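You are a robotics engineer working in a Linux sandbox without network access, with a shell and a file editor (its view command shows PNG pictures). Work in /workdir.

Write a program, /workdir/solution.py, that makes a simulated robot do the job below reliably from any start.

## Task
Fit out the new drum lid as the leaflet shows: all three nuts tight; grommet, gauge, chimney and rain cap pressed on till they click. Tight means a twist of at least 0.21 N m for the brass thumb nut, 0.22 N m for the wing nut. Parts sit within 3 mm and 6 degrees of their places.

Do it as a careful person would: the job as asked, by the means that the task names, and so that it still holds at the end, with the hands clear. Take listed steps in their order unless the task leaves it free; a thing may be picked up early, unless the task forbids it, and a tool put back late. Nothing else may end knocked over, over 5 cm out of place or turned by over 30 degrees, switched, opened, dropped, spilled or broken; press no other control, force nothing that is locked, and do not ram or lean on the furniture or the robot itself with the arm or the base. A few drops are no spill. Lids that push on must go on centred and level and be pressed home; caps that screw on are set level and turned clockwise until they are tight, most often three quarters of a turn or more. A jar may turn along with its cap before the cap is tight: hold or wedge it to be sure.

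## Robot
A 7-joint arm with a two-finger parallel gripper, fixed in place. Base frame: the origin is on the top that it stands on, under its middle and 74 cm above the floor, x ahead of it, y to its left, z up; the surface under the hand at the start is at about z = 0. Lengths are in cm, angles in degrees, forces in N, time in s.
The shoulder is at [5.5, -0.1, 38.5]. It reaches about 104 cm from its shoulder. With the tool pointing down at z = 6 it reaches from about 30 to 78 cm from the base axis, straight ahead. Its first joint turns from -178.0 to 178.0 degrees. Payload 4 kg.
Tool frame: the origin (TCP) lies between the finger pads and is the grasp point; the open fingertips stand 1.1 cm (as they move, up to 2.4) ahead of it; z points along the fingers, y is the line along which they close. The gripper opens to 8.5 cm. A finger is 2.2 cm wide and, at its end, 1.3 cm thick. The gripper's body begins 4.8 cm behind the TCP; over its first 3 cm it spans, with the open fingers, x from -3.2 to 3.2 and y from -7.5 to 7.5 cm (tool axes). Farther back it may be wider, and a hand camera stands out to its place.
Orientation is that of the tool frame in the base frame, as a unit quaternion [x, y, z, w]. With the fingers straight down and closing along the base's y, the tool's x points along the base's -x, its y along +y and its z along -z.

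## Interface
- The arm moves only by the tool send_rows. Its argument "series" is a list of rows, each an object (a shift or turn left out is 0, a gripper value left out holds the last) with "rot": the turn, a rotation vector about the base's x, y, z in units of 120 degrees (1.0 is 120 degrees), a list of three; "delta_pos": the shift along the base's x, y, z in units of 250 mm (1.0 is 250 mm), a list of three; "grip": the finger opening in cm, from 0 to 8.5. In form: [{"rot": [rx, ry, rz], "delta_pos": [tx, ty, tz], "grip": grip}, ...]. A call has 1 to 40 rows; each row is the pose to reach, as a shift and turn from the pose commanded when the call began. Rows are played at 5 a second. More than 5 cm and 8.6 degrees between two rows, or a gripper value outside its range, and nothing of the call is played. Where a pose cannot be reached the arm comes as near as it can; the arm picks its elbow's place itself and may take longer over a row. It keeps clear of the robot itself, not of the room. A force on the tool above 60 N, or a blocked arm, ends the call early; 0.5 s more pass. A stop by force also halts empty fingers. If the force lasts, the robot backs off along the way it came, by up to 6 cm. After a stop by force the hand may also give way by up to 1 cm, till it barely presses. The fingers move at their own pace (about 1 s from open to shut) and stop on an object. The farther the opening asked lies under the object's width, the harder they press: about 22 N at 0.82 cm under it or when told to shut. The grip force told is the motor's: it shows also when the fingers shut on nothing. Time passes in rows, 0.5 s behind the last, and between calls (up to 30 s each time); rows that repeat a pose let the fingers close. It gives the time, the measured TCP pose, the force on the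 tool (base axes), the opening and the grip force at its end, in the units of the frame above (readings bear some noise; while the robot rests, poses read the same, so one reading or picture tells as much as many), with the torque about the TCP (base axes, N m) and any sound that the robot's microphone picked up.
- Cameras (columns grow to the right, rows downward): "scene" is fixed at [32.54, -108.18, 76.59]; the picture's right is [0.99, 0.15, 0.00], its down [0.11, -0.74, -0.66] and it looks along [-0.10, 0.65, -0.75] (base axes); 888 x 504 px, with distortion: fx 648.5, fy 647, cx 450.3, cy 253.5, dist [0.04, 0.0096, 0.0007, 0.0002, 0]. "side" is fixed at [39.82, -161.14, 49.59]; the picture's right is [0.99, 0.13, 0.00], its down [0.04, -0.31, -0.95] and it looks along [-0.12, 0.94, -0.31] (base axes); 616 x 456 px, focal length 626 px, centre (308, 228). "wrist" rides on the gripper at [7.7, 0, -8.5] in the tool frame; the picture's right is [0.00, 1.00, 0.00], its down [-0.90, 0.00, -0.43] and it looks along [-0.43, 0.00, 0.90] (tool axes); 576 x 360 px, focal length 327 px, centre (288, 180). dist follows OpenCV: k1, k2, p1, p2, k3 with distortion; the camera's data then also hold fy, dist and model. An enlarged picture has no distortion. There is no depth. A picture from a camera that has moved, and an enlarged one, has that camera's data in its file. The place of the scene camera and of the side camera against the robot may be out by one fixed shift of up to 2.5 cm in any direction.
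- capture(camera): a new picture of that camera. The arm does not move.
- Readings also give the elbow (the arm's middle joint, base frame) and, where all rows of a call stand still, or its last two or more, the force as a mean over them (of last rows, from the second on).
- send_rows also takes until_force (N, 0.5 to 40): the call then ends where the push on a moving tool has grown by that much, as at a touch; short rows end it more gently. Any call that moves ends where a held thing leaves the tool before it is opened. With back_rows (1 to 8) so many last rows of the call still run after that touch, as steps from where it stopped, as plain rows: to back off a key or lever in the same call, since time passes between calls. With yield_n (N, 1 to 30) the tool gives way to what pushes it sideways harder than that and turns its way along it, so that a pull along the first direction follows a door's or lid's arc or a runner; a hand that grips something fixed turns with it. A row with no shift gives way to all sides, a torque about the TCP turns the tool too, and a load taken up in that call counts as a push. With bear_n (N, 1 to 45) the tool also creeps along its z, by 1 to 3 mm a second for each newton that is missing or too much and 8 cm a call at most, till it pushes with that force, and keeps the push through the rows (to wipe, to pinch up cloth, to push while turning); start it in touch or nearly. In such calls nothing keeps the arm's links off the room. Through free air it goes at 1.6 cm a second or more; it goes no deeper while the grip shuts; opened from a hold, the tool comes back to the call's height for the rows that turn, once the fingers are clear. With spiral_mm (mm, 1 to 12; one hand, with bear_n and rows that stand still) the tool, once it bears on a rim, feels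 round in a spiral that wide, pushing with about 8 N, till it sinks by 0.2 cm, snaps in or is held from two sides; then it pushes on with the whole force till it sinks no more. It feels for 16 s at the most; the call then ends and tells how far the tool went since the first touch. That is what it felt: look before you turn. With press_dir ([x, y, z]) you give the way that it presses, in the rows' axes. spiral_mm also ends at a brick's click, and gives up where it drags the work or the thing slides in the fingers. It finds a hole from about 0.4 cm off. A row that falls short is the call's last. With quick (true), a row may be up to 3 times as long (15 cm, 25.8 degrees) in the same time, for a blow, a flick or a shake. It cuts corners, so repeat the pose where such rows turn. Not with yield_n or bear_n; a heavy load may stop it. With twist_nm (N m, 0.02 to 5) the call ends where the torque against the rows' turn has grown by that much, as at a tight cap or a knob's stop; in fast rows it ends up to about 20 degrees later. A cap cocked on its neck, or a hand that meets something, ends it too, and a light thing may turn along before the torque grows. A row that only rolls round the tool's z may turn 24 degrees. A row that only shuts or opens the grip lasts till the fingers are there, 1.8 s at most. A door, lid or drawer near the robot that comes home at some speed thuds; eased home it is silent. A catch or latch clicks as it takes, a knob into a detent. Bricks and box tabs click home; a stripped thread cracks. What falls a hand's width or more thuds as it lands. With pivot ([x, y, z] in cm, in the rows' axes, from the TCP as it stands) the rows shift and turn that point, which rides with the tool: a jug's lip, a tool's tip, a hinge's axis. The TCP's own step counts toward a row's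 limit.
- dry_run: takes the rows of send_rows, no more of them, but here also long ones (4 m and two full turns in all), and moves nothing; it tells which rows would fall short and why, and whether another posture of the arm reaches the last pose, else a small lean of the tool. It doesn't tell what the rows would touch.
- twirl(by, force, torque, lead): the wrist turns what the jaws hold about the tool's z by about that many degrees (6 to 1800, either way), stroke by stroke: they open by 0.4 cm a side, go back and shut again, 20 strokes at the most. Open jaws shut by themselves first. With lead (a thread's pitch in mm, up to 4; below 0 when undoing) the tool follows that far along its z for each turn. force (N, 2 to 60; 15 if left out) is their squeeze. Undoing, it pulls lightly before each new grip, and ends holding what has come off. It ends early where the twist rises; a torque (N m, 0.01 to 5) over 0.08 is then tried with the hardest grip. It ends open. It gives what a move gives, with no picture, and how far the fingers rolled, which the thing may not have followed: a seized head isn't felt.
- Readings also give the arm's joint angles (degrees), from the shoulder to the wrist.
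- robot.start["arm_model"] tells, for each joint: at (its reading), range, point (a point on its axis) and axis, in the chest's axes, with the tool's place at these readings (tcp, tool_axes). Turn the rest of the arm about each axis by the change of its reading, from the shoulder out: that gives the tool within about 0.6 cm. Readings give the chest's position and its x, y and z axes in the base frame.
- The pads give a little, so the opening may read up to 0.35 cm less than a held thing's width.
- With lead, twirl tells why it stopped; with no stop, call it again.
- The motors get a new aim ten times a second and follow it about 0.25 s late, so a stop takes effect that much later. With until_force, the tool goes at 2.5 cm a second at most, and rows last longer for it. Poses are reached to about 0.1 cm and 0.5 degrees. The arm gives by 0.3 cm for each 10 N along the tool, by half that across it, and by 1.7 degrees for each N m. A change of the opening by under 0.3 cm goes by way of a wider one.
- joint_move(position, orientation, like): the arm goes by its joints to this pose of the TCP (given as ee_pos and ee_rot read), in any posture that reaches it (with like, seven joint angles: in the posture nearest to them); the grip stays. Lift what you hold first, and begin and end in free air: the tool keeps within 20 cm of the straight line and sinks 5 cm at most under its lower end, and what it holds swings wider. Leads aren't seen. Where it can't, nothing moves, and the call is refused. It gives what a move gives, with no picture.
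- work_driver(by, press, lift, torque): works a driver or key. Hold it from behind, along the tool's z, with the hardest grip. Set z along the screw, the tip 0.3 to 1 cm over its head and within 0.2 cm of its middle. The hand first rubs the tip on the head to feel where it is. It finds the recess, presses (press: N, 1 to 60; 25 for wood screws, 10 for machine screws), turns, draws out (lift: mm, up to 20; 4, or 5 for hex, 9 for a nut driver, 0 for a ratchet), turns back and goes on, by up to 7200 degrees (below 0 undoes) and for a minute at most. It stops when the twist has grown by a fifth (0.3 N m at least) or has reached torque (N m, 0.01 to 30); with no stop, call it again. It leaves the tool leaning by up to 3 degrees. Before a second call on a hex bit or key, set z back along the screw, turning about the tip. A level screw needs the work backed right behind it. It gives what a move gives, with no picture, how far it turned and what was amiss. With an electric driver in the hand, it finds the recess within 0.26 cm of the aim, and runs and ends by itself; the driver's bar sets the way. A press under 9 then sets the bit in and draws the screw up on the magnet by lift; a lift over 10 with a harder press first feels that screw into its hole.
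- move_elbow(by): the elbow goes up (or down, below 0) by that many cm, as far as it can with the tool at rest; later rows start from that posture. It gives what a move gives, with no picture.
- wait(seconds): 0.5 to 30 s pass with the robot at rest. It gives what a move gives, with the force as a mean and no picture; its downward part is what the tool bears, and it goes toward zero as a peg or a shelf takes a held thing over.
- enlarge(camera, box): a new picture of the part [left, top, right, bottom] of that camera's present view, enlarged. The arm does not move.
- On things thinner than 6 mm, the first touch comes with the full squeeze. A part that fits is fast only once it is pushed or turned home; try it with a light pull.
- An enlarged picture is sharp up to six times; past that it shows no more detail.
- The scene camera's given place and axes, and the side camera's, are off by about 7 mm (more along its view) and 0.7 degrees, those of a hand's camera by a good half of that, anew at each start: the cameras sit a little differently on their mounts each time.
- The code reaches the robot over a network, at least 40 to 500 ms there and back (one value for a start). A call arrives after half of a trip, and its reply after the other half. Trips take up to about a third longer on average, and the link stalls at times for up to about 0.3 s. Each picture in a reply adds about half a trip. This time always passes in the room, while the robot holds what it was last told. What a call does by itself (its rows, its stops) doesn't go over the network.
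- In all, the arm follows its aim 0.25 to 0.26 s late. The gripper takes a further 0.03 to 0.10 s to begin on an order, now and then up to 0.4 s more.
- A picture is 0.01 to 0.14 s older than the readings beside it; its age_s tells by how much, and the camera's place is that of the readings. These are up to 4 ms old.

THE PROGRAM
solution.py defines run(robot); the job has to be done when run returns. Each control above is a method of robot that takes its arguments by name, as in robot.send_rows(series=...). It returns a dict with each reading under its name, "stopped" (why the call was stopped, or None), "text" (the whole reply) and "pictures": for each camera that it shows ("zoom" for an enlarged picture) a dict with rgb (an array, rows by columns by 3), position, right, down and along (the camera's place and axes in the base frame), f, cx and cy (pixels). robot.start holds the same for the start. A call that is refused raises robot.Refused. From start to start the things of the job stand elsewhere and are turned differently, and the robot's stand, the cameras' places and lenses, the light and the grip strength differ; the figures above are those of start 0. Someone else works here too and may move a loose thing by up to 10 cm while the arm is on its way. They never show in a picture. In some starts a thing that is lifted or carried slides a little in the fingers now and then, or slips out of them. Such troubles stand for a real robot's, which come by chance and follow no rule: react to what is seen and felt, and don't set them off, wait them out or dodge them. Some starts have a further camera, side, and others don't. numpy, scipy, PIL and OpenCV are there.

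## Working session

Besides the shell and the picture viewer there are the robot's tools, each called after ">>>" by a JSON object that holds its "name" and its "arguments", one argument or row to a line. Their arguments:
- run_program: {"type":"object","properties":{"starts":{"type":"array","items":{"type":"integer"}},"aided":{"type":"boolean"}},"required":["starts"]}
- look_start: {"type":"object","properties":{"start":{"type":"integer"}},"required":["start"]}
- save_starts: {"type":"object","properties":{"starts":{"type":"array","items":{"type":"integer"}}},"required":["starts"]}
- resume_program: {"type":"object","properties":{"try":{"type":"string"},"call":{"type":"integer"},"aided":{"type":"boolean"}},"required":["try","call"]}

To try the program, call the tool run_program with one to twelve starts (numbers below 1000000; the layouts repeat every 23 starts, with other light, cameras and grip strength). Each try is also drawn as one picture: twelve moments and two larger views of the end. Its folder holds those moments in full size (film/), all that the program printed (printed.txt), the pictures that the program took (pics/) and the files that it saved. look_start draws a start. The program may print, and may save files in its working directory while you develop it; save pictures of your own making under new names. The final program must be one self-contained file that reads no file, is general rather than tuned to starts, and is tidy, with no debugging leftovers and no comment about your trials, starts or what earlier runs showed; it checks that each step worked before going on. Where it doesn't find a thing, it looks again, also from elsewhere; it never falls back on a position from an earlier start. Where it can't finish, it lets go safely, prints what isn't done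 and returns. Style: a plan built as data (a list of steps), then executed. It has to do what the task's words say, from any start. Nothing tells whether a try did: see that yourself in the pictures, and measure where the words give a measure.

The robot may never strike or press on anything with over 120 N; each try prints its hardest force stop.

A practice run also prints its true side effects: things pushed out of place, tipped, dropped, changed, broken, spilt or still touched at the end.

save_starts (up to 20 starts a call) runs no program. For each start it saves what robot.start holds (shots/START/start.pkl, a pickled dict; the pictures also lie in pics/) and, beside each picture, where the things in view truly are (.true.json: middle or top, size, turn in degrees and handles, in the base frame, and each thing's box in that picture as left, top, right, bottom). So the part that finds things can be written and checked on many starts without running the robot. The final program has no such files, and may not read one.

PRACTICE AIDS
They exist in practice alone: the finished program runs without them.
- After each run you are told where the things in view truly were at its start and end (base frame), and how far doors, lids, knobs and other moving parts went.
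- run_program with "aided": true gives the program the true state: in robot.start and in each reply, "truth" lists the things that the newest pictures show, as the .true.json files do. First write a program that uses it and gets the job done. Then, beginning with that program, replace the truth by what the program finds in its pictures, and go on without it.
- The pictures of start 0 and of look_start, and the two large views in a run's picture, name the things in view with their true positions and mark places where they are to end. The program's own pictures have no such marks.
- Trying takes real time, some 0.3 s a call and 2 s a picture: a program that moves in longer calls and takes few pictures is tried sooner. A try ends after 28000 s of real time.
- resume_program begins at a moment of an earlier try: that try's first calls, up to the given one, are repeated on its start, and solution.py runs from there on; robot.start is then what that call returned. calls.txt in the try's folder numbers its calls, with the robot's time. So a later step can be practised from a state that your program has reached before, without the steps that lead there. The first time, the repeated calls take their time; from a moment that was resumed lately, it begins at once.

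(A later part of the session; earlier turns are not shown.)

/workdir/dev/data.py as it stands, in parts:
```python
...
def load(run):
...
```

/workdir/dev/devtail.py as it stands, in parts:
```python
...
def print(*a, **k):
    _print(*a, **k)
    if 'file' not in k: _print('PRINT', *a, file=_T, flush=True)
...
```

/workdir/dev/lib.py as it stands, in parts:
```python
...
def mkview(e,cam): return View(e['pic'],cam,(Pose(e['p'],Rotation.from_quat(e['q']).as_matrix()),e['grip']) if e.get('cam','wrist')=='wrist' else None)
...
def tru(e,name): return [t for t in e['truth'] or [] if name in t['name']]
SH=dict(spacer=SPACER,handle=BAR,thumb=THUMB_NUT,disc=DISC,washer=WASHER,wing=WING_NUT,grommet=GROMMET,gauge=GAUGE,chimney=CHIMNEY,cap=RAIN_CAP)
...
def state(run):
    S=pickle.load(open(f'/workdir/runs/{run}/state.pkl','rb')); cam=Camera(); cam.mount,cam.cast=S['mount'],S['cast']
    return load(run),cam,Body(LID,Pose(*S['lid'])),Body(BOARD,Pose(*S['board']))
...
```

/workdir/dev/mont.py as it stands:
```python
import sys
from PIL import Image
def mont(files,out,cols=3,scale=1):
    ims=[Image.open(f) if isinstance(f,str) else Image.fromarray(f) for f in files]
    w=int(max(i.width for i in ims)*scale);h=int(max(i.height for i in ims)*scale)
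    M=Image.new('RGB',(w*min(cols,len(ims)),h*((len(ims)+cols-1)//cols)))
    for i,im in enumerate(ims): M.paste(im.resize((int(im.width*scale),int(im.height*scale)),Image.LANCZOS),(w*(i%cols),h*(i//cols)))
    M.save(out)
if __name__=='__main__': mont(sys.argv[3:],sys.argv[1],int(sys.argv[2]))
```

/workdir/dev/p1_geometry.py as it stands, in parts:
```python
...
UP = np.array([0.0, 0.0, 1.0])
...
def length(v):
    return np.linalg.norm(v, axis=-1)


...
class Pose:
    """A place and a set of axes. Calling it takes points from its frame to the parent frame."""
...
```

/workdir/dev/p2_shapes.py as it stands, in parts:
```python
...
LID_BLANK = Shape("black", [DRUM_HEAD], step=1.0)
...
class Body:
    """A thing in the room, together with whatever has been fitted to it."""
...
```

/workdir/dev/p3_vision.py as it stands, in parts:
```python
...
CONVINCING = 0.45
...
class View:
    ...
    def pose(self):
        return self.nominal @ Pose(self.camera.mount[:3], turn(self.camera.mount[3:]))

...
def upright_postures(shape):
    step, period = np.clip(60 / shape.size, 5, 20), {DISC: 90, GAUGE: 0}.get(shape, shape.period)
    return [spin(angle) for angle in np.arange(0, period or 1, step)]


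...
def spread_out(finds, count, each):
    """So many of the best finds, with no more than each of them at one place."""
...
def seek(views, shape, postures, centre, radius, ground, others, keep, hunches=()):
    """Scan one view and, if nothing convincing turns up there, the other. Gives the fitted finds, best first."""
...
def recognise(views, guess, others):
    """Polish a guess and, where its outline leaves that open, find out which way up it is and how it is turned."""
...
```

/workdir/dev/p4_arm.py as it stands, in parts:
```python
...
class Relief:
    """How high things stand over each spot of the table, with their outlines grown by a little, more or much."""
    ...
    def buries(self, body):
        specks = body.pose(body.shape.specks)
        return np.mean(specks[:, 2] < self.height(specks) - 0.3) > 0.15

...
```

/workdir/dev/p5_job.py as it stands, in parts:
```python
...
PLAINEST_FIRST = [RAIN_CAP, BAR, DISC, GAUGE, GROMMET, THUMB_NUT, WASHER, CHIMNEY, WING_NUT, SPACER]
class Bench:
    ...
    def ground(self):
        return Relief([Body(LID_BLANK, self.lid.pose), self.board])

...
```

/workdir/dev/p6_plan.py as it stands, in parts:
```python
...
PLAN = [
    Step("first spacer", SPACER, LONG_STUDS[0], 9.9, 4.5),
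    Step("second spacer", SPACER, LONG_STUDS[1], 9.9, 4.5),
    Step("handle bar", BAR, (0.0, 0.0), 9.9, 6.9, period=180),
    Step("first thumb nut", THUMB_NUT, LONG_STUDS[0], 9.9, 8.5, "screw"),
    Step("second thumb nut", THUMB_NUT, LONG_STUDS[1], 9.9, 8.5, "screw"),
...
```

```bash
cd /workdir/dev; cat p6_plan.py; cat devtail.py; cat lib.py mock.py
```

```text
# ------------------------------------------------------------------ the work

@dataclass(frozen=True)
class Step:
    """One step of the leaflet. Heights are those of the part's foot in the lid's frame."""
    name: str
    shape: Shape
    spot: tuple
    mouth: float             # where the part first meets its stud or hole
    seat: float              # where it ends
    fastening: str = ""      # "screw", "press" (while held), "push" (after letting go) or none
    period: int = 0          # if given, the part is lined up with the lid to a multiple of this angle
    stacked: bool = False    # it goes onto the pressed-in part of the step before

    @property
    def entered(self):
        """A part that is less than this far above its seat has found the way in."""
        return 0.75 * (self.mouth - self.seat)


PLAN = [
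    Step("first spacer", SPACER, LONG_STUDS[0], 9.9, 4.5),
    Step("second spacer", SPACER, LONG_STUDS[1], 9.9, 4.5),
    Step("handle bar", BAR, (0.0, 0.0), 9.9, 6.9, period=180),
    Step("first thumb nut", THUMB_NUT, LONG_STUDS[0], 9.9, 8.5, "screw"),
    Step("second thumb nut", THUMB_NUT, LONG_STUDS[1], 9.9, 8.5, "screw"),
    Step("damper disc", DISC, SHORT_STUD, 6.9, 4.5, period=360),
    Step("washer", WASHER, SHORT_STUD, 6.9, 4.8),
    Step("wing nut", WING_NUT, SHORT_STUD, 6.9, 5.2, "screw"),
    Step("grommet", GROMMET, GAUGE_HOLE, 4.5, 3.7, "press"),
    Step("gauge", GAUGE, GAUGE_HOLE, 5.7, 1.5, "press", stacked=True),
    Step("chimney", CHIMNEY, COLLAR, 5.93, 4.5, "press"),
    Step("rain cap", RAIN_CAP, COLLAR, 11.5, 10.3, "push", stacked=True),
]
TIGHT = 0.3
# How far above its seat the fingertips take a nut to turn it.
TURNING_HEIGHT = {THUMB_NUT: 0.45, WING_NUT: 0.78}
# Sideways offsets at which the way in is felt for, one after the other.
PROBES = [(0, 0), (0, 0), *around(0.13, [0, 180, 90, 270]), *around(0.25, range(30, 390, 60))]


class Fitter:
    """Carries out the steps of the plan."""

    def __init__(self, robot):
        self.arm = Arm(robot)
        self.bench = Bench(self.arm)
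        self.held, self.picks = None, []

    def goal(self, step):
        return self.bench.lid.pose @ Pose([*step.spot, step.seat])

    def height_left(self, part, step):
        """How far the part is above its seat; infinite unless it sits squarely over it."""
        offset = self.goal(step).inverse() @ part.pose
        if part.reversible and offset.tilt > 90:
            offset = offset.flipped(part.shape.high[2])
        square = offset.tilt < 5 and (not step.period or abs(wrap(offset.yaw, step.period)) < 3)
        return abs(offset.place[2]) if square and length(offset.place[:2]) < 0.5 else np.inf

    def carry_out(self, step):
        """Look at the part and do what it needs next, till it is seen on its seat and is fast.

        Gives False if something is wrong with the part under it, so that the step before has to be done again.
        """
        arm, bench, tight, pushes = self.arm, self.bench, False, 0
        part = min((part for part in bench.loose if part.shape is step.shape),
                   key=lambda part: length(part.middle - bench.lid.middle) if part.pose else np.inf)
        arm.clicks, self.picks = 0, []
        for _ in range(12):
            try:
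                views = bench.locate(part, hunches=[self.goal(step), self.goal(step).raised(step.entered)])
                left = self.height_left(part, step)
                if left < 0.3 and (tight if step.fastening == "screw" else arm.clicked or not step.fastening):
                    bench.fit(part, [*step.spot, step.seat])
                    return True
                if step.stacked and (arm.clicks < 0 or pushes == 2):
                    if length((part.middle - self.goal(step).place)[:2]) > part.shape.size:
                        self.take_back(overturned=arm.clicks == 0)
                        return False
                    self.lay_over(part, views)
                elif left < step.entered and step.fastening == "screw":
                    tight = self.tighten(part, step)
                elif left < step.entered and step.fastening == "push":
                    self.push(part)
                    pushes += left < 0.3
                else:
                    self.transfer(part, step, views)
            except Trouble as trouble:
                print(f"{step.name}: {trouble}; trying again")
                self.back_off()
        raise Impasse(f"too many attempts at the {step.name} failed")

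    def take_back(self, overturned):
        """The part fitted last has to be fitted again. Its ends may look alike, though only one takes the next part."""
        part = self.bench.unfit()
        if overturned:
            part.pose, part.reversible = part.overturned(), False

    def transfer(self, part, step, views):
        """Take the part to its place, or lay it down for a better grasp."""
        planner = Planner(self.bench, part, self.picks)
        turns = [(6.0 if angle and part.shape is GAUGE else 0.0, angle) for angle in range(0, 360, step.period or 15)]
        slack = 0.0 if step.fastening == "press" else max(0.3, (step.mouth - step.seat) / 2)
        choice = planner.direct(self.goal(step), turns, slack, 12 + 6 * len(self.picks))
        if not choice and planner.layover:
            self.lay_over(part, views, planner)
            return
        grasp, target = self.require(choice or planner.direct(self.goal(step), turns, slack, np.inf))
        self.pick(part, grasp, views, planner)
        self.insert(step, self.goal(step).inverse() @ target, planner.emptied)
        if step.fastening == "press":
            self.press()
        self.let_go()
        if step.fastening == "push":
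            part.pose = target.raised(0.2)

    def lay_over(self, part, views, planner=None):
        """Put the part down on a free spot of the board, as upright as can be."""
        planner = planner or Planner(self.bench, part, self.picks)
        grasp, target = self.require(planner.layover)
        self.pick(part, grasp, views, planner)
        self.set_down(target @ grasp.hand)

    @staticmethod
    def require(choice):
        if not choice:
            raise Impasse("a part lies where the hand cannot take it")
        return choice

    def pick(self, part, grasp, views, planner):
        """Check once more from just above that the part is there, take it and draw it clear."""
        arm, part.pose = self.arm, grasp.pose
        tool = part.pose @ grasp.hand
        self.picks.append(tool)
        arm.travel(tool.raised(planner.relief.headroom(tool, grasp.opening)), planner.relief, grasp.opening)
        near, others = arm.picture(part.middle, 0.6 * part.shape.size + 1.0), self.bench.bodies(but=part)
        if refine([near], part, [0.1, 0.1, 0.1, 0, 0, 0], others)[0] < 0.25:
            raise Trouble("the part is no longer where it was")
        leeway = [0.2, 0.2, 0.2, 0, 0, 2 if part.shape.period else 0]
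        part.pose = refine([*views, near], part, leeway, others, part.pose.axes, (0.2, 0.12, 0.08, 0.06))[1].pose
        tool = part.pose @ grasp.hand
        self.reach_down(tool, grasp)
        self.picks[-1] = arm.pose
        arm.grip(0.0)
        if abs(arm.opening - grasp.grip.width) > (0.35 * grasp.grip.width if grasp.pinch else 0.45):
            arm.grip(grasp.opening)
            raise Trouble("the fingers missed the part")
        held = grasp.hand.inverse().shifted(tool.local(self.picks[-1].place) * [-1, 0, -1])
        self.held = part, held
        arm.hold(held(part.shape.specks))
        self.draw_clear(arm.aim.raised(planner.emptied.headroom(arm.aim, grasp.opening, arm.load)))

    def reach_down(self, tool, grasp):
        """Lower the open fingers round the part. For a shallow grasp they feel for the surface under it."""
        arm, advance = self.arm, fingertip(grasp.grip.width) - fingertip(grasp.opening)
        lowest = tool.raised(-0.3 - advance) if grasp.shallow else tool
        arm.move(Pose(at_height(tool.place, arm.aim.place[2]), tool.axes))
        if arm.feel(tool.raised(0.5), 0.5, 5.0) or arm.feel(lowest, 0.12, 2.5):
            if arm.pose.place[2] > tool.place[2] + 0.45:
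                raise Trouble("the fingers met something on the way down")
            arm.move(arm.aim.raised(0.03 - advance * tool.axes[2, 2]))
        elif grasp.shallow:
            arm.move(tool)

    def draw_clear(self, clear):
        """Lift the held part; if it clings, ease it from side to side."""
        arm = self.arm
        for side in (0.5, -0.5, None):
            if not arm.feel(clear, 0.5, 8.0):
                return
            if side:
                start = arm.aim
                arm.feel(start @ Pose([0, side, 0]), 0.1, 4.0)
                arm.move(start)
        self.let_go()
        raise Trouble("the part is stuck")

    def check_hold(self, view):
        """Measure how the part sits between the pads: as expected, unless another pose fits clearly better."""
        part, held = self.held
        tool, others = self.arm.pose, [self.bench.lid]
        expected = part.at(tool @ held)
        quality, body = refine([view], expected, [0.05, 0.03, 0.05, 0.3, 0.7, 0.3], others, tool.axes,
                               (0.15, 0.1, 0.06))
        shifted = [expected.pose.turned(tool.axes[:, 1] * angle, tool(UP * 1.5)).shifted(-UP * drop)
                   for angle in (0, -8, 8, -18, 18) for drop in (0.0, 0.35, 0.7, 1.1)]
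        rival, other = ranked([refine([view], part.at(pose), [0.3, 0.05, 0.3, 0.5, 6, 0.5], others, tool.axes)
                               for pose in shifted])[0]
        if rival > 1.25 * quality:
            body = other
        self.held = part, tool.inverse() @ body.pose
        return body

    def insert(self, step, target, relief):
        """Line the part up over its place, feel for the way in and lower it."""
        arm, bench, rise = self.arm, self.bench, step.mouth - step.seat
        for probe in PROBES:
            part, held = self.held
            hover = (self.goal(step) @ target).raised(rise + 2.5) @ held.inverse()
            if length(arm.aim.place - hover.place) > 4.0:
                arm.travel(hover, relief)
            else:
                arm.move(hover, 1.0)
            near = arm.picture((arm.pose @ held)(UP * (part.shape.high[2] - 2.5) / 2), 0.5 * part.shape.size + 2.0)
            if not bench.follow_lid([arm.picture(), near], [self.check_hold(near)]):
                if not bench.find_lid():
                    raise Trouble("the lid is no longer where it was")
                relief = bench.relief(but=part)
                continue
            seated = (self.goal(step) @ target @ self.held[1].inverse()).shifted(at_height(probe, 0))
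            arm.settle(seated.raised(rise + 0.35))
            if step.fastening == "push":
                # The chimney gives at a slight push from the side, so the cap is only started on it.
                arm.feel(seated.raised(rise - 0.15), 0.1, 1.2)
                return
            if self.sink(seated, rise) < step.entered:
                return
        raise Trouble("the part would not go on")

    def sink(self, seated, rise):
        """Lower the hand, giving way to sideways forces, till it gets no farther. Gives the height left."""
        arm, seat, level = self.arm, seated.place[2], np.inf
        for depth, pace in ((rise - 0.8, 0.1), (0.5, 0.3), (-0.3, 0.1)):
            while arm.aim.place[2] > seat + depth + 0.1 and not arm.clicked:
                if not arm.feel(Pose(at_height(seated.place, seat + depth), seated.axes), pace, 4.0) or arm.clicked:
                    break
                if arm.pose.place[2] > level - 0.08:
                    return arm.pose.place[2] - seat
                level, pace = arm.pose.place[2], 0.1
                seated = Pose(arm.pose.place + 0.02 * arm.force(), seated.axes)
        return arm.pose.place[2] - seat

    def press(self):
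        """Press the held part home, no harder than it takes. Failing a click, it has to stand a light pull."""
        arm = self.arm
        for force in (8.0, 14.0, 22.0):
            if not arm.clicked:
                arm.feel(arm.aim.raised(-2.0), 0.1, force)
        if not arm.clicked and arm.feel(arm.aim.raised(0.6), 0.1, 6.0):
            arm.clicks = 1

    def push(self, part):
        """Push a part home with the closed fingertips on the middle of its top."""
        arm, relief, top = self.arm, self.bench.relief(), part.pose(UP * part.shape.high[2])
        postures = [tool_axes(arm.azimuth(top) + yaw, lean) for yaw in range(-90, 91, 30) for lean in range(-16, 17, 4)]
        tool = min((Pose(top - axes[:, 2] * fingertip(0.0), axes) for axes in postures),
                   key=lambda pose: arm.strain(pose) + slant(pose.axes) / 8)
        arm.travel(tool.raised(relief.headroom(tool, 0.0)), relief, 0.0)
        arm.settle(tool.raised(0.6))
        for force in (1.5, 1.5, 3.0, 6.0, 10.0):
            if not arm.clicked:
                arm.feel(tool.raised(-0.8), 0.08, force)
        arm.move(arm.aim.raised(2.0), 1.0)

    def let_go(self):
        """Open the fingers just enough and draw them back."""
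        (part, held), self.held = self.held, None
        part.pose = self.arm.pose @ held
        self.arm.grip(self.arm.opening + GAPE)
        self.arm.move(self.arm.aim @ Pose(-2.0 * UP), 1.0)

    def set_down(self, tool):
        """Put the held part down with the hand at about this pose."""
        relief = self.bench.relief(but=self.held[0])
        self.arm.travel(tool.raised(relief.headroom(tool, self.arm.opening, self.arm.load)), relief)
        if not self.arm.feel(tool.raised(0.5), 0.4, 4.0):
            self.arm.feel(tool.raised(-1.0), 0.1, 2.5)
        self.let_go()

    def back_off(self):
        """After trouble, put a part that is still held back where it came from, or else straight down."""
        arm = self.arm
        with suppress(Trouble):
            if arm.holding:
                self.set_down(self.picks[-1])
        with suppress(Trouble):
            if arm.holding:
                arm.feel(Pose(at_height(arm.aim.place, 0), arm.aim.axes), 0.3, 3.0)
        with suppress(Trouble):
            if self.held:
                self.let_go()

    def tighten(self, nut, step):
        """Turn a nut down its stud in half turns. Tells whether it got tight."""
        arm, width, opening = self.arm, GRIPS[nut.shape][0].width, 2 * nut.shape.high[0] + 1.1
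        place = at_height(nut.pose.place, self.goal(step).place[2] + TURNING_HEIGHT[nut.shape] + fingertip(width))
        end = arm.azimuth(place) - 100
        sweep = 20 + (nut.pose.yaw - end - 20) % 180 if nut.shape.period else 180
        arm.travel(Pose(place + UP * 3.5, tool_axes(end + sweep)), self.bench.relief(), opening)
        if arm.feel(Pose(place, arm.aim.axes), 0.3, 4.0):
            raise Trouble("the fingers met something on the way down")
        for _ in range(18):
            arm.grip(0.0)
            if abs(arm.opening - width) > 0.6:
                arm.grip(opening)
                raise Trouble("the fingers missed the nut")
            arm.move(arm.aim.raised(-0.1))
            tight = arm.twist(sweep, 20.0, 0.12) and self.draw_up()
            arm.grip(opening)
            if tight:
                nut.pose = Pose(at_height(place, self.goal(step).place[2]), spin(bearing(arm.pose.axes[:, 0])))
                return True
            past = wrap(bearing(arm.aim.axes[:, 0]) - end - 90) + 90
            sweep = 20 + (past - 20) % 180
            if sweep > past + 90:
                arm.twist(-180.0, 22.0)
            arm.settle(Pose(place, tool_axes(end + sweep)))
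        return False

    def draw_up(self):
        """Turn on little by little till the twist reads tight. Tells whether it did."""
        for _ in range(24):
            self.arm.twist(2.0, 2.0)
            if self.arm.torque >= TIGHT:
                return True
        return False


def run(robot):
    fitter, done, setbacks = Fitter(robot), 0, 0
    try:
        fitter.bench.survey([step.shape for step in PLAN])
        while done < len(PLAN):
            if fitter.carry_out(PLAN[done]):
                done += 1
            else:
                done, setbacks = done - 1, setbacks + 1
                print(f"{PLAN[done].name}: does not sit right; fitting it again")
            if setbacks > 3:
                raise Impasse("a part will not sit right")
    except (Trouble, Impasse) as reason:
        print(f"Stopped: {reason}. Not done: {', '.join(step.name for step in PLAN[done:])}.")
    with suppress(Trouble):
        fitter.arm.move(fitter.arm.aim.raised(6.0))


# ---- development only
import pickle as _pickle, time as _time, traceback as _tb
np.set_printoptions(suppress=True, precision=2, linewidth=200)
_T = None
def _log(*a): print(*a, file=_T, flush=True)
def _keep(b): return (b.pose.place, b.pose.axes)
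def _d(b): return f"{b.pose.place} tilt {b.pose.tilt:.1f} yaw {b.pose.yaw:.1f}" if b is not None and b.pose else None
_NAMES = {SPACER:'spacer',BAR:'handle',THUMB_NUT:'thumb',DISC:'disc',WASHER:'washer',WING_NUT:'wing',GROMMET:'grommet',GAUGE:'gauge',CHIMNEY:'chimney',RAIN_CAP:'cap',LID:'new drum lid',BOARD:'board'}
class _Rec:
    def __init__(s, robot): s._r = robot; s.start = robot.start; s.Refused = robot.Refused; s.last = robot.start; s.log = []; s.truth = []; s.n = 0
    def __getattr__(s, name):
        def call(**kw):
            s.n += 1
            r = getattr(s._r, name)(**kw)
            if 'ee_pos' in r:
                s.last = r
                _log('   ', s.n, name[:4], len(kw.get('series', [])), *[f'{k[:5]}={v}' for k, v in kw.items() if k != 'series'], 't', r['t'], r['ee_pos'], 'F', r.get('mean force', r['ft_force']), r['wrist_torque'], 'g', r['grip_width'], r['finger_force'], [round(j) for j in r['joint angles']], r.get('heard', ''), (r['stopped'] or '').replace('stopped in ', '').replace('the force on the tool changed', 'FORCE')[:40], *[k for k in r if 'reach' in k])
            for cam, pic in r.get('pictures', {}).items():
                s.truth = r.get('truth') or []
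                s.log.append(dict(tag=_tag[0], n=s.n, cam=kw.get('camera'), pic={k: v for k, v in pic.items() if k != 'rgb'}, p=s.last['ee_pos'], q=s.last['ee_rot'], grip=s.last['grip_width'], truth=r.get('truth'), t=s.last['t']))
                _log('   ', s.n, 'picture', len(s.log) - 1, cam)
                _pickle.dump(s.log, open('log.pkl', 'wb'))
            return r
        return call
_tag = ['']; _R = [None]; _F = [None]
def _truth(b):
    T = [t for t in _R[0].truth if _NAMES.get(b.shape, '?') in t['name']]
    if not T or not b.pose: return ''
    t = min(T, key=lambda t: length(np.array(t['centre']) - b.middle))
    return f"| true-est {np.array(t['centre']) - b.middle} tilt {t.get('tilt')} yaw {t.get('yaw')}"
def _wrap(owner, name, after):
    f = getattr(owner, name) if owner else globals()[name]
    def g(*a, **k):
        t0 = _time.process_time(); r = f(*a, **k); m = after(r, *a, **k)
        if m: _log(name, m, f'[{_time.process_time() - t0:.1f}s]')
        return r
    setattr(owner, name, g) if owner else globals().__setitem__(name, g)
_depth = [0]
_pd = pin_down
def pin_down(*a, **k):
    _depth[0] += 1; t0 = _time.process_time(); r = _pd(*a, **k); _depth[0] -= 1
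    _log('pin_down', _NAMES[r[0][1].shape], *[f'{q:.2f} {b.middle.round(1)} t{b.pose.tilt:.0f};' for q, b in r[:3]], _truth(r[0][1]), f'[{_time.process_time() - t0:.1f}s]'); return r
_wrap(None, 'scan', lambda r, *a, **k: f'{len(a[2])} postures')
_rf = refine
def refine(views, body, leeway, *a, **k):
    r = _rf(views, body, leeway, *a, **k)
    if body.shape is LID or list(leeway[:3]) in ([0.1] * 3, [0.2] * 3, [0.05, 0.03, 0.05]):
        _log('refine', _NAMES[body.shape], leeway[:3], f'q {r[0]:.2f} moved {r[1].pose.place - body.pose.place} {rotvec_of(r[1].pose.axes @ body.pose.axes.T)}', _d(r[1]), _truth(r[1]))
    return r
_wrap(Planner, 'best', lambda r, *a, **k: f'{"pinch" if r[0].pinch else "square"} lean {slant(r[0].hand.axes):.0f} slants {slant((r[0].pose @ r[0].hand).axes):.0f}/{slant((r[1] @ r[0].hand).axes):.0f} w {r[0].grip.width:.2f} hand {r[0].hand.place} cost {r[0].cost:.2f} pick {np.array(a[0].arm.posture(r[0].pose @ r[0].hand))} place {np.array(a[0].arm.posture(r[1] @ r[0].hand))} target {r[1].place} tilt {r[1].tilt:.0f} yaw {r[1].yaw:.0f}' if r else 'none')
_wrap(Bench, 'measure_leaflet', lambda r, s, v: f'{_d(s.leaflet)} margin {s.leaflet_margin}')
_wrap(Fitter, 'check_hold', lambda r, s, v: f'held {s.held[1].place} {_d(r)} {_truth(r)}')
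_wrap(Fitter, 'sink', lambda r, s, b, i: f'left {r:.2f} of {i:.2f}')
_wrap(Bench, 'calibrate', lambda r, s: f'mount {s.arm.camera.mount} cast {s.arm.camera.cast}')
_FITS = []
def _note(r, views, guess, others):
    _FITS.append(dict(pic=len(_R[0].log) - 1, key=_NAMES[guess.shape], guess=_keep(guess), fit=_keep(r[1]), q=r[0], tag=_tag[0])); _pickle.dump(_FITS, open('fits.pkl', 'wb'))
    return f'{_NAMES[r[1].shape]} q {r[0]:.2f} {_d(r[1])} {_truth(r[1])}'
_wrap(None, 'recognise', _note)
_fi = Fitter.__init__
def _init(s, robot): _fi(s, robot); _F[0] = s
Fitter.__init__ = _init
def _stepper(f):
    def g(s, step):
        _tag[0] = step.name; _log('=====', step.name, 't', _R[0].last['t'], 'call', _R[0].n)
        _pickle.dump(dict(n=_R[0].n, mount=s.arm.camera.mount, cast=s.arm.camera.cast, lid=(s.bench.lid.pose.place, s.bench.lid.pose.axes), board=(s.bench.board.pose.place, s.bench.board.pose.axes)), open('state.pkl', 'wb'))
        if any(w in step.name for w in _SKIP): return True
        _drops[0] = _DROPS
        try: return f(s, step)
        except Impasse as e:
            if not _DROPS: raise
            print('FAILED', step.name, e)
            for grp in (PLAN[:5], PLAN[5:8], PLAN[8:10], PLAN[10:]):
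                if step in grp: _SKIP.extend(x.name for x in grp)
            return True
    return g
Fitter.carry_out = _stepper(Fitter.carry_out)
_DROPS = 0; _drops = [0]; _fuse = [None]; _rng = [None]
_fo = Arm.follow
def _follow(s, poses, grip=None, **limit):
    if not s.holding: _fuse[0] = None
    elif _drops[0]:
        if _rng[0] is None: _rng[0] = np.random.default_rng(int(abs(s.robot.start['ee_pos'][0]) * 1000) + _SEED)
        if _fuse[0] is None: _fuse[0] = int(_rng[0].integers(3, 25))
        if _fuse[0] < len(poses):
            k = max(_fuse[0] - 1, 0); _drops[0] -= 1
            rows = [{"delta_pos": ((p.place - s.aim.place) / 25).tolist(), "rot": (rotvec_of(p.axes @ s.aim.axes.T) / 120).tolist(), **({'grip': min(8.5, s.opening + 0.7)} if i >= k else {})} for i, p in enumerate((poses + [poses[-1]] * 2)[:k + 3])]
            s.holding = False; s.act('send_rows', series=rows); s.load = NO_LOAD; _log('DROP at', s.pose.place)
            raise Trouble('dropped on purpose')
        _fuse[0] -= len(poses)
    return _fo(s, poses, grip, **limit)
Arm.follow = _follow; _SEED = 0
_wrap(Fitter, 'draw_up', lambda r, s: f'{r} torque {s.arm.torque:.2f}')
_print = print
def print(*a, **k):
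    _print(*a, **k)
    if 'file' not in k: _print('PRINT', *a, file=_T, flush=True)
_run = run
def run(robot):
    global _T
    _T = open('trace.txt', 'w'); _R[0] = _Rec(robot)
    try: _run(_R[0])
    except Exception: print(_tb.format_exc()[-900:])
    print('end t', _R[0].last['t'], 'calls', _R[0].n, 'cpu', round(_time.process_time()))
import sys, time, pickle
for f in ('p1_geometry','p2_shapes','p3_vision','p4_arm','p5_job','p6_plan'): exec(compile(open(f'/workdir/dev/{f}.py').read(),f,'exec'))
from data import load
from mont import mont
np.set_printoptions(suppress=True,precision=2,linewidth=170)
def mkview(e,cam): return View(e['pic'],cam,(Pose(e['p'],Rotation.from_quat(e['q']).as_matrix()),e['grip']) if e.get('cam','wrist')=='wrist' else None)
def draw(v,bodies,others=(),k=2,crop=None):
    im=cv2.resize(v.image,None,fx=k,fy=k,interpolation=cv2.INTER_CUBIC).clip(0,255).astype(np.uint8)
    for b in bodies:
        P,_=b.outline(v.pose.place,others); P=P[v.shows(P)]
        for u in (v.project(P)+.5)*k-.5: cv2.circle(im,tuple(int(x) for x in np.round(u*16)),14,(0,255,0),-1,cv2.LINE_AA,4)
    if crop is not None:
        c=(v.project(bodies[0].middle)*k).astype(int); h=int(crop/v.pixel_size(bodies[0].middle)*k)
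        im=cv2.resize(cv2.getRectSubPix(im,(2*h,2*h),tuple(map(float,c))),(400,400),interpolation=cv2.INTER_AREA)
    return im
def tru(e,name): return [t for t in e['truth'] or [] if name in t['name']]
SH=dict(spacer=SPACER,handle=BAR,thumb=THUMB_NUT,disc=DISC,washer=WASHER,wing=WING_NUT,grommet=GROMMET,gauge=GAUGE,chimney=CHIMNEY,cap=RAIN_CAP)
def calibrated(s):
    M=pickle.load(open('/tmp/M.pkl','rb')); cam=Camera(); cam.mount=M[s][0].copy(); L=load(f'010_start{s}'); lid=Body(LID,Pose(*M[s][1:]))
    v=mkview([e for e in L if e['tag']=='lid'][0],cam); P=lid.pose(ring(11.5,4.5)[:,:3]); c=np.median(sample(v.image,v.project(P)[None])[0],axis=0); cam.cast=(c/c.mean()).astype(np.float32)
    return L,cam,lid
def state(run):
    S=pickle.load(open(f'/workdir/runs/{run}/state.pkl','rb')); cam=Camera(); cam.mount,cam.cast=S['mount'],S['cast']
    return load(run),cam,Body(LID,Pose(*S['lid'])),Body(BOARD,Pose(*S['board']))
def tbody(t,shape):
    b=Body(shape,Pose(axes=spin(t['yaw']))); b.pose=b.pose.shifted(np.array(t['centre'])-b.middle); return b
def world(run,e,target):
    """lid with fitted parts and loose parts (from the truth of the run's pictures up to e), without the target step's part"""
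    L,cam,lid,board=state(run); names=[s.name for s in PLAN]; k=names.index(target)
    T=tru(e,'drum lid')
    for s in PLAN[:k]: lid.fitted.append(Body(s.shape,Pose([*s.spot,s.seat])))
    home={'spacer':[(31.8,-57.3,2.2)],'handle':[(28.6,-63.3,2.8)],'thumb':[(36.4,-61.9,1.8),(41,-66.5,1.8)],'disc':[(36.1,-49.5,2.9)],'washer':[(42.4,-55.9,2.2)],'wing':[(37.5,-72.1,2.1)],'grommet':[(48.1,-60.8,2.4)],'gauge':[(53.7,-55.2,4.5)],'chimney':[(41.4,-42.8,4.5)],'cap':[(47.4,-48.8,3.0)]}
    loose=[]
    for s in PLAN[k+1:]:
        key=[n for n in SH if SH[n] is s.shape][0]; loose.append(tbody(dict(centre=home[key].pop(),yaw=-45),s.shape))
    return L,cam,lid,board,loose
def pairs():
    for d in pickle.load(open('/workdir/dev/pairs.pkl','rb')):
        cam=Camera(); cam.mount,cam.cast=d['mount'].copy(),d['cast']
        for e in d['views']: e['pic']['rgb']=cv2.imdecode(e['pic']['rgb'],1)
        yield d,[mkview(e,cam) for e in d['views']],Body(SH[d['key']],Pose(*d['fit']))
from lib import *
class R:
    start=pickle.load(open('/workdir/shots/0/start.pkl','rb'))
FOOT=[(SPACER,(28.3,-53.7,1)),(SPACER,(31.8,-57.3,1)),(BAR,(28.6,-63.3,2)),(THUMB_NUT,(36.4,-61.9,1)),(THUMB_NUT,(41,-66.5,1)),(DISC,(36.1,-49.5,2.2)),(WASHER,(42.4,-55.9,2)),(WING_NUT,(37.5,-72.1,1)),(GROMMET,(48.1,-60.8,1.4)),(GAUGE,(53.7,-55.2,1.4)),(CHIMNEY,(41.4,-42.8,1)),(RAIN_CAP,(47.4,-48.8,1))]
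def world(lid=(13.8,-31.8,-46)):
    f=Fitter(R()); b=f.bench
    b.lid=Body(LID,Pose([lid[0],lid[1],0],spin(lid[2]))); b.board=Body(BOARD,Pose([39.2,-56.9,0],spin(-45)))
    lf=Body(LEAFLET,Pose([44.4,-21.4,0],spin(-41))); b.leaflet=lf; b.leaflet_margin=.4
    for sh,p in FOOT:
        b.loose.append(Body(sh,Pose(p,spin(-45))))
        if sh in HOLDERS: b.holders.append(Body(HOLDERS[sh],Pose(p,spin(-45))))
    return f
def choose(f,part,step):
    pl=Planner(f.bench,part,[]); turns=[(0.0,a) for a in range(0,360,step.period or 15)]
    if part.shape is GAUGE: turns=[(6.0*bool(a),a) for _,a in turns]
    return pl,pl.direct(f.goal(step),turns,0.05 if step.fastening=="press" else .35)
def show(f,c):
    if not c: return None
    g,t=c; return f'lean {g.lean} head {g.heading:.0f} w {g.grip.width} tips {g.hand(UP*fingertip(g.grip.width))[2]:.2f} cost {g.cost:.1f} pick {np.array(f.arm.posture(g.pose@g.hand)).round(0)} place {np.array(f.arm.posture(t@g.hand)).round(0)} tilt {t.tilt:.0f} yaw {t.yaw:.0f}'
if __name__=='__main__':
    f=world(); print(f.arm.links,f.arm.shoulder,f.arm.eye.place,f.arm.eye.axes)
    for p,yaw,lean in (((13.89,-35.11,26.62),-140,15),((15.43,-34.67,26.76),0,15),((53.63,-55.23,8.49),-90,0),((32.09,-52.48,30.33),-55,22)): print(np.array(f.arm.posture(Pose(p,tool_axes(yaw,lean)))))
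    for step in PLAN:
        pass
        part=[p for p in f.bench.loose if p.shape is step.shape][0]; t0=time.time()
        pl,c=choose(f,part,step); print(step.name,show(f,c),round(time.time()-t0,1))
        for nm,pt in (('part',part.middle),('goal',f.goal(step)(part.shape.middle))):
            s=f.bench.stances(pt,max(22,1.8*part.shape.size),pl.relief,CLOSE_UP,0); print('     look',nm,s[0].place,round(slant(s[0])),np.array(f.arm.posture(s[0])).round(0))
        f.bench.loose.remove(part); part.pose=Pose([*step.spot,step.seat]); f.bench.lid.fitted.append(part)
```

```bash
cd /workdir/dev; cat data.py sec.sh sub.py t15.py t20.py t30.py; ls /workdir/runs | tail -30; ls /workdir/runs/022_start73; ls /workdir/shots; diff -r bak/022 . | grep -v '^Only' | wc -l
```

```text
import pickle, glob, numpy as np, os
from PIL import Image
def load(run):
    log=pickle.load(open(f'/workdir/runs/{run}/log.pkl','rb'))
    if 'rgb' in log[0]['pic']: return log
    fs=[f for f in sorted(glob.glob(f'/workdir/runs/{run}/pics/*.png'),key=lambda f:int(os.path.basename(f).split('_')[0])) if not os.path.basename(f).startswith('000_')]
    assert len(fs)>=len(log),(len(fs),len(log))
    for e,f in zip(log,fs):
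        e['file']=f; e['pic']['rgb']=np.array(Image.open(f).convert('RGB'))
    return log
#!/bin/bash
# sec.sh run "step" : compact trace of one step
awk -v s="===== $2" 'index($0,"=====")==1{f=(index($0,s)==1)} f' /workdir/runs/$1/trace.txt | grep -v ' picture \|^scan' | sed -E 's/\] \[-?[0-9.]+, -?[0-9.]+, -?[0-9.]+\] g/] g/; s/\[-?[0-9]+(, -?[0-9]+){6}\]//; s/^ +//; s/ t [0-9.]+//' | cut -c1-${3:-170}
def sub(path,pairs):
    s=open(path).read()
    for a,b in pairs:
        assert s.count(a)==1,(path,a,s.count(a))
        s=s.replace(a,b)
    open(path,'w').write(s)
def cut(path,a,b,new):
    s=open(path).read(); i=s.index(a); j=s.index(b,i) if b else len(s)
    open(path,'w').write(s[:i]+new+s[j:])
from lib import *
import re
K={'spacer':'spacer','bar':'handle','thumb':'thumb','wing':'wing','grommet':'grommet','gauge':'gauge','chimney':'chimney','cap':'cap','disc':'disc','washer':'washer'}
def failures(prefix,starts):
    for s in starts:
        run=f'{prefix}_start{s}'; last=None; pic=None
        for l in open(f'/workdir/runs/{run}/trace.txt'):
            m=re.match(r'\s+\d+ picture (\d+) (\w+)',l)
            if m: pic=int(m[1])
            if l.startswith('recognise'): last=l.strip()
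            if l.startswith('PRINT FAILED'):
                name=[p.name for p in PLAN if l[13:].startswith(p.name)][0]; key=[K[k] for k in K if k in name][0]
                yield run,name,key,pic,last,l[13:].strip()
if __name__=='__main__':
    ims=[]
    for run,name,key,pic,last,why in sorted(failures(sys.argv[1],sys.argv[2].split(',')),key=lambda f:f[2]):
        if len(sys.argv)>3 and key not in sys.argv[3:]: continue
        L,cam,lid,board=state(run)
        js=[i for i in range(pic+1) if L[i]['tag']==name and tru(L[i],key)]
        if not js: print('--',run,why,'never in view'); continue
        j=js[-1]
        v=mkview(L[j],cam); t=min(tru(L[j],key),key=lambda t:(not t.get('tilt'),length(v.project(np.array(t['centre']))-[288,180])))
        print(len(ims),run[4:],'pic',j,'of',pic,'n',len(js),why[:40],'| true',t['centre'],t.get('tilt'),'|',last[10:110])
        c=v.project(np.array(t['centre'])); h=int(max(7,SH[key].size*1.1)/v.pixel_size(np.array(t['centre'])))
        k=min(h,180); im=cv2.resize(cv2.getRectSubPix(v.image.astype(np.uint8),(2*k,2*k),tuple(map(float,c))),(300,300)); cv2.putText(im,f'{len(ims)} {run[9:]} {key}',(4,16),0,.55,(0,255,0),2); ims.append(im)
    mont(ims,'/tmp/a.png',6,1)
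# planner on recorded landings: chain of layovers till direct
from mock import *
NAMES=[s.name for s in PLAN]
def scene(o):
    f=world(); b=f.bench; k=NAMES.index(o['step'])
    b.lid=Body(LID,Pose(*o['lid'])); b.board=Body(BOARD,Pose(*o['board']))
    lf=Body(LEAFLET,Pose(at_height(o['leaflet']['centre'],0),spin(o['leaflet']['yaw']))); b.leaflet=lf
    parts=list(b.loose)
    for s,p in zip(PLAN[:k],parts): b.loose.remove(p); p.pose=Pose([*s.spot,s.seat]); b.lid.fitted.append(p)
    part=parts[k]; part.pose=Pose(o['place'],o['axes'])
    sunk=-b.ground().gap(part.lowest[None]); part.pose=part.pose.raised(sunk if 0<sunk<.35 else 0)
    return f,part,PLAN[k]
def plan(f,part,step,n=0):
    pl=Planner(f.bench,part,[]); turns=[(6.0 if a and part.shape is GAUGE else 0.0,a) for a in range(0,360,step.period or 15)]
    slack=0.0 if step.fastening=='press' else max(.3,.5*(step.mouth-step.seat))
    c=pl.direct(f.goal(step),turns,slack,12+6*n)
    if c: return 'D',c
    c=pl.layover
    if c: return 'L',c
    return 'D',pl.direct(f.goal(step),turns,slack,np.inf)
def desc(kind,c):
    g,t=c; return f"{kind}{'p' if g.pinch else ''} w{g.grip.width:.1f} s{slant((g.pose@g.hand).axes):.0f}/{slant((t@g.hand).axes):.0f} c{g.cost:.1f}"+(f" ->t{t.tilt:.0f}" if kind=='L' else '')
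def chain(o):
    f,part,step=scene(o); out=[]
    for n in range(5):
        kind,c=plan(f,part,step,n)
        if not c: return False,out+['NONE']
        out.append(desc(kind,c))
        if kind=='D': return True,out
        t=c[1]; tilt=t.tilt
        if part.shape is WING_NUT and tilt>45: part.pose=resting(WING_NUT,spin(bearing(t.axes[:,2]))@pitch(95)@spin(73),at_height(t(WING_NUT.middle),1)).pose
        elif part.shape is BAR and tilt<46: part.pose=resting(BAR,t.levelled(t.place).axes,at_height(t(BAR.middle),2)).pose
        elif tilt<46 and part.shape not in (GROMMET,GAUGE): part.pose=resting(part.shape,t.levelled(t.place).axes,at_height(t(part.shape.middle),1)).pose
        else: part.pose=t
    return False,out
if __name__=='__main__':
    O=pickle.load(open('landings.pkl','rb'))
    for i,o in sorted(enumerate(O),key=lambda io:io[1]['key']):
        if len(sys.argv)>1 and o['key'] not in sys.argv[1:]: continue
        t0=time.time(); ok,out=chain(o); P=Pose(o['place'],o['axes'])
        if not ok or len(out)>1 or P.tilt>5 or time.time()-t0>5: print(i,o['run'][4:],o['key'],P(SH[o['key']].middle).round(1),f't{P.tilt:.0f}','OK ' if ok else 'BAD',*out,f'{time.time()-t0:.0f}s',sep=' | ',flush=True)
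from lib import *
for s in (46,47,48,49,50,51,52,53,54,55,57,73):
    run=f'022_start{s}'; L,cam,lid,board=state(run); F=[f for f in pickle.load(open(f'/workdir/runs/{run}/fits.pkl','rb')) if f['key']=='gauge' and f['q']>.3]; seen=set(); out=[]
    for f in F:
        b=Body(GAUGE,Pose(*f['fit'])); t=tru(L[f['pic']],'gauge')
        if not t or f['pic'] in seen: continue
        t=t[0]; flip=b.at(b.pose.flipped(11.0)); d=[length(np.array(t['centre'])-x.middle) for x in (b,flip)]
        if min(d)>1: continue
        seen.add(f['pic']); vs=[mkview(L[j],cam) for j in (f['pic']-1,f['pic'])]; right,wrong=(b,flip) if d[0]<d[1] else (flip,b)
        q=[refine(vs,Body(STEMS[GAUGE][0],x.pose),[.05]*3+[0]*3,[x],windows=(.15,.1,.06))[0] for x in (right,wrong)]
        out.append(f"t{right.pose.tilt:.0f} {q[0]:.2f}/{q[1]:.2f}")
    print(s,*out,sep=' | ',flush=True)
020_start11
020_start2
020_start23
020_start3
020_start4
020_start5
020_start6
020_start7
020_start8
020_start9
021_start0
021_start1
021_start2
021_start3
021_start4
021_start5
021_start6
021_start7
022_start46
022_start47
022_start48
022_start49
022_start50
022_start51
022_start52
022_start53
022_start54
022_start55
022_start57
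022_start73
calls.txt
film
film.png
fits.pkl
log.pkl
pics
printed.txt
solution.py
state.pkl
trace.txt
0
1
11
2
3
4
5
6
7
8
9
364
```

View /workdir/start0/pics/000_scene.png

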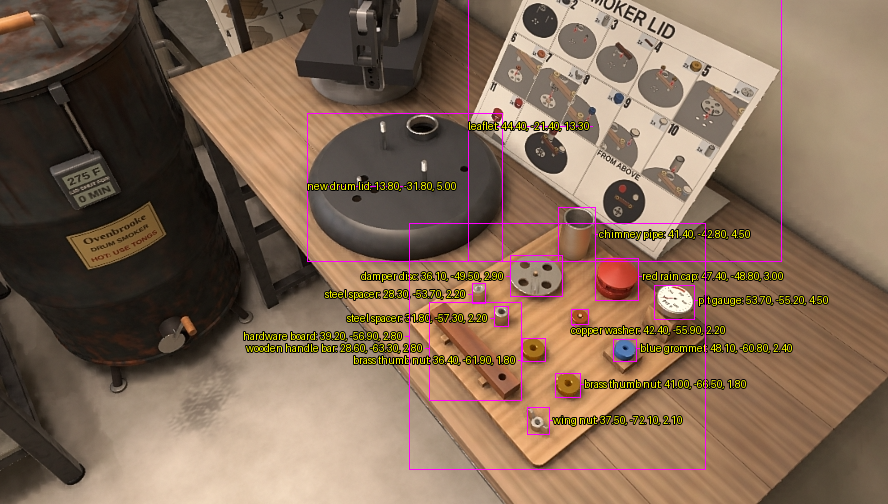

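```bash
cd /workdir/dev; export OMP_NUM_THREADS=1; cat > t31.py <<'EOF'
# re-run recognise for cap / gauge on recorded close views
from lib import *
key=sys.argv[1]
for run in [f'021_start{s}' for s in range(8)]+[f'022_start{s}' for s in (46,47,48,49,50,51,52,53,54,55,57,73)]:
    try: L,cam,lid,board=state(run); F=[f for f in pickle.load(open(f'/workdir/runs/{run}/fits.pkl','rb')) if f['key']==key]
    except Exception as e: print(run,'skip',repr(e)[:50]); continue
    seen=set(); out=[]; ground=Relief([Body(LID_BLANK,lid.pose),board])
    for f in F:
        t=tru(L[f['pic']],key)
        if not t: continue
        t=t[0]; g=Body(SH[key],Pose(*f['guess'])); old=Body(SH[key],Pose(*f['fit']))
        if length(np.array(t['centre'])-old.middle)>5.5: continue
        sig=(tuple(np.round(t['centre'],0)),round(old.pose.tilt/20))
        if sig in seen: continue
        seen.add(sig)
        lid.fitted=[Body(s.shape,Pose([*s.spot,s.seat])) for s in PLAN[:[p.shape for p in PLAN].index(SH[key])]]
        vs=[mkview(L[j],cam) for j in (f['pic']-1,f['pic'])]; t0=time.time()
        q,b=recognise(vs,g,[lid])
        err=length(np.array(t['centre'])-b.middle)
        out.append(f"{'!!' if q>.45 and (err>.35 or abs(b.pose.tilt-(t.get('tilt') or 0))>12) else ''}p{f['pic']} T{t.get('tilt') or 0:.0f} old {f['q']:.2f} t{old.pose.tilt:.0f} new {q:.2f} t{b.pose.tilt:.0f} e{err:.1f}{' BUR' if ground.buries(b) else ''} {time.time()-t0:.0f}s")
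    print(run,*out,sep=' | ',flush=True)
EOF
(python3 t31.py cap > /tmp/cap.txt 2>&1 &) ; timeout 570 python3 t31.py gauge > /tmp/gauge.txt 2>&1; cat /tmp/cap.txt /tmp/gauge.txt
```

```text
021_start0
021_start1
021_start2
021_start3
021_start4 skip FileNotFoundError(2, 'No such file or directory')
021_start5
021_start6 skip FileNotFoundError(2, 'No such file or directory')
021_start7
022_start46 | p211 T0 old 0.07 t0 new 0.07 t0 e4.0 0s | p220 T0 old 0.70 t0 new 0.71 t0 e0.1 2s | p227 T0 old 0.65 t0 new 0.68 t0 e0.2 2s
022_start47
022_start48 | p194 T0 old 0.65 t0 new 0.67 t0 e0.2 2s | p201 T0 old 0.55 t0 new 0.56 t0 e0.1 2s
022_start49 | p123 T0 old 0.80 t0 new 0.83 t0 e0.2 2s | p128 T158 old 0.54 t159 new 0.63 t158 e0.2 2s | p131 T87 old 0.47 t87 new 0.62 t87 e0.2 2s | p131 T87 old 0.27 t90 new 0.33 t90 e0.3 2s | p138 T0 old 0.74 t0 new 0.77 t0 e0.1 2s
022_start50 | p158 T0 old 0.87 t0 new 0.91 t0 e0.2 2s | p163 T87 old 0.49 t86 new 0.67 t87 e0.2 2s | p166 T0 old 0.86 t0 new 0.85 t0 e0.2 2s | p173 T0 old 0.83 t0 new 0.87 t0 e0.2 2s
022_start51 | p184 T0 old 0.84 t0 new 0.90 t0 e0.2 2s | p189 T0 old 0.81 t0 new 0.83 t0 e0.1 2s | p196 T0 old 0.82 t0 new 0.84 t0 e0.2 2s
022_start52 | p192 T0 old 0.59 t0 new 0.60 t0 e0.2 2s | p204 T0 old 0.62 t0 new 0.63 t0 e0.1 2s
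022_start53 | p175 T0 old 0.87 t0 new 0.86 t0 e0.2 2s | p180 T0 old 0.88 t0 new 0.88 t0 e0.2 2s | p187 T0 old 0.88 t0 new 0.88 t0 e0.1 2s | p194 T0 old 0.73 t0 new 0.73 t0 e0.2 2s
022_start54
021_start0
021_start1
021_start2
021_start3
021_start4 skip FileNotFoundError(2, 'No such file or directory')
021_start5
021_start6 skip FileNotFoundError(2, 'No such file or directory')
021_start7
022_start46 | p131 T0 old 0.25 t180 new 0.25 t180 e3.2 0s | p133 T0 old 0.72 t0 new 0.72 t0 e0.0 1s | p140 T53 old 0.24 t42 new 0.24 t42 e1.2 0s | p140 T53 old 0.70 t53 new 0.70 t53 e0.1 1s | p145 T1 old 0.60 t0 new 0.60 t0 e0.1 2s
022_start47 | p125 T0 old 0.72 t0 new 0.72 t0 e0.1 1s | p128 T0 old 0.49 t180 new 0.77 t0 e0.1 1s | p133 T0 old 0.77 t0 new 0.77 t0 e0.1 2s | p138 T0 old 0.78 t0 new 0.78 t0 e0.1 1s | p148 T66 old 0.66 t66 new 0.66 t66 e0.1 BUR 1s | p151 T56 old 0.21 t66 new 0.21 t66 e1.9 0s | p166 T56 old 0.17 t43 new 0.17 t43 e2.2 0s | p166 T56 old 0.41 t66 new 0.41 t66 e0.4 1s | p180 T66 old 0.70 t66 new 0.70 t66 e0.1 BUR 1s | p183 T56 old 0.17 t66 new 0.17 t66 e2.0 0s
022_start48 | p139 T0 old 0.67 t0 new 0.67 t0 e0.2 1s | p144 T66 old 0.28 t113 new 0.28 t113 e4.9 0s
022_start49 | p104 T0 old 0.63 t0 new 0.52 t6 e0.3 1s | p109 T66 old 0.67 t65 new 0.71 t66 e0.1 1s
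022_start50 | p136 T0 old 0.56 t6 new 0.49 t0 e0.3 1s | p144 T0 old 0.82 t0 new 0.82 t0 e0.1 1s
022_start51 | p133 T0 old 0.73 t0 new 0.73 t0 e0.0 1s
022_start52 | p122 T0 old 0.68 t0 new 0.68 t0 e0.1 1s
022_start53 | p144 T0 old 0.75 t0 new 0.75 t0 e0.1 1s | p151 T77 old 0.53 t75 new 0.53 t76 e0.2 1s | p151 T77 old 0.31 t40 new 0.29 t40 e0.7 0s | p154 T66 old 0.58 t68 new 0.58 t68 e0.2 1s | p159 T0 old 0.75 t0 new 0.75 t0 e0.1 1s
022_start54 | p158 T0 old 0.18 t0 new 0.18 t0 e1.0 0s | p181 T66 old 0.25 t113 new 0.25 t113 e4.9 0s | p183 T66 old 0.40 t66 new 0.40 t66 e0.1 1s
022_start55
022_start57 | p157 T0 old 0.70 t0 new 0.70 t0 e0.1 1s | p162 T66 old 0.64 t66 new 0.62 t66 e0.2 1s | p165 T66 old 0.42 t69 new 0.45 t69 e0.3 1s | p170 T0 old 0.68 t0 new 0.68 t0 e0.1 1s
022_start73 | p190 T0 old 0.24 t144 new 0.24 t144 e4.6 0s | p190 T0 old 0.44 t180 new 0.76 t0 e0.1 1s | p192 T0 old 0.74 t0 new 0.74 t0 e0.1 2s | p197 T158 old 0.33 t175 new 0.35 t0 e5.2 BUR 2s | p197 T158 old 0.40 t163 new 0.40 t18 e4.8 BUR 2s | p203 T158 old 0.22 t144 new 0.22 t144 e0.5 0s
```

```bash
cd /workdir/dev; export OMP_NUM_THREADS=1; tail -4 /tmp/cap.txt; cat > t32.py <<'EOF'
# stock-taking on recorded overview pairs
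from lib import *
KEY={v:k for k,v in SH.items()}
for run in sys.argv[1:]:
    L,cam,lid,board=state(run)
    ov=[e for e in L if e['tag']==''][-2:]
    idx=[i for i,e in enumerate(L) if e['tag']=='']
    vs=[mkview(e,cam) for e in ov]; ground=Relief([Body(LID_BLANK,lid.pose),board]); known=[lid]; out=[]; t0=time.time()
    for shape in sorted([s.shape for s in PLAN],key=PLAINEST_FIRST.index):
        finds=seek(vs,shape,upright_postures(shape),board.pose(UP*1.5),20,ground,known,5)
        T=[np.array(t['centre']) for e in ov for t in tru(e,KEY[shape])]
        err=lambda b: min([length(t-b.middle) for t in T] or [99])
        q,b=finds[0]
        if q<CONVINCING or err(b)>.6:
            out.append(f"{KEY[shape]}: "+' '.join(f'{q:.2f}/e{err(b):.1f}' for q,b in spread_out(finds,3,1)))
            good=[b for q,b in spread_out(finds,3,1) if err(b)<1.5]
            if good: known.append(good[0])
        else: known.append(b)
    print(run,len(idx),f'{time.time()-t0:.0f}s',*out,sep=' | ',flush=True)
EOF
(python3 t32.py 022_start{46,47,48,49,50,51} > /tmp/s1.txt 2>&1 &) ; timeout 570 python3 t32.py 022_start{52,53,54,55,57,73} > /tmp/s2.txt 2>&1; sleep 10; cat /tmp/s1.txt /tmp/s2.txt
```

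```text
022_start52 | p192 T0 old 0.59 t0 new 0.60 t0 e0.2 2s | p204 T0 old 0.62 t0 new 0.63 t0 e0.1 2s
022_start53 | p175 T0 old 0.87 t0 new 0.86 t0 e0.2 2s | p180 T0 old 0.88 t0 new 0.88 t0 e0.2 2s | p187 T0 old 0.88 t0 new 0.88 t0 e0.1 2s | p194 T0 old 0.73 t0 new 0.73 t0 e0.2 2s
022_start54
022_start55 | p131 T0 old 0.80 t0 new 0.80 t0 e0.1 3s | p140 T123 old 0.50 t119 new 0.54 t121 e0.2 2s | p143 T87 old 0.18 t92 new 0.19 t90 e0.4 0s | p147 T87 old 0.48 t87 new 0.64 t87 e0.1 3s | p154 T0 old 0.85 t0 new 0.88 t0 e0.1 3s
022_start46 | 7 | 127s | gauge: 0.41/e18.3 0.35/e0.2 0.16/e32.2
022_start47 | 7 | 78s
022_start48 | 7 | 96s | gauge: 0.35/e0.2 0.16/e32.1 0.11/e32.1
022_start49 | 7 | 76s
022_start50 | 7 | 71s
022_start51 | 7 | 56s
022_start52 | 7 | 117s | gauge: 0.38/e0.2 0.09/e30.3 0.08/e32.4
022_start53 | 7 | 78s
022_start54 | 7 | 90s | gauge: 0.39/e0.1 0.22/e31.8 0.11/e12.4
022_start55 | 7 | 64s
022_start57 | 7 | 76s | gauge: 0.42/e0.2 0.34/e17.5 0.16/e15.7
022_start73 | 7 | 70s | gauge: 0.40/e17.9 0.36/e0.1 0.07/e32.5
```

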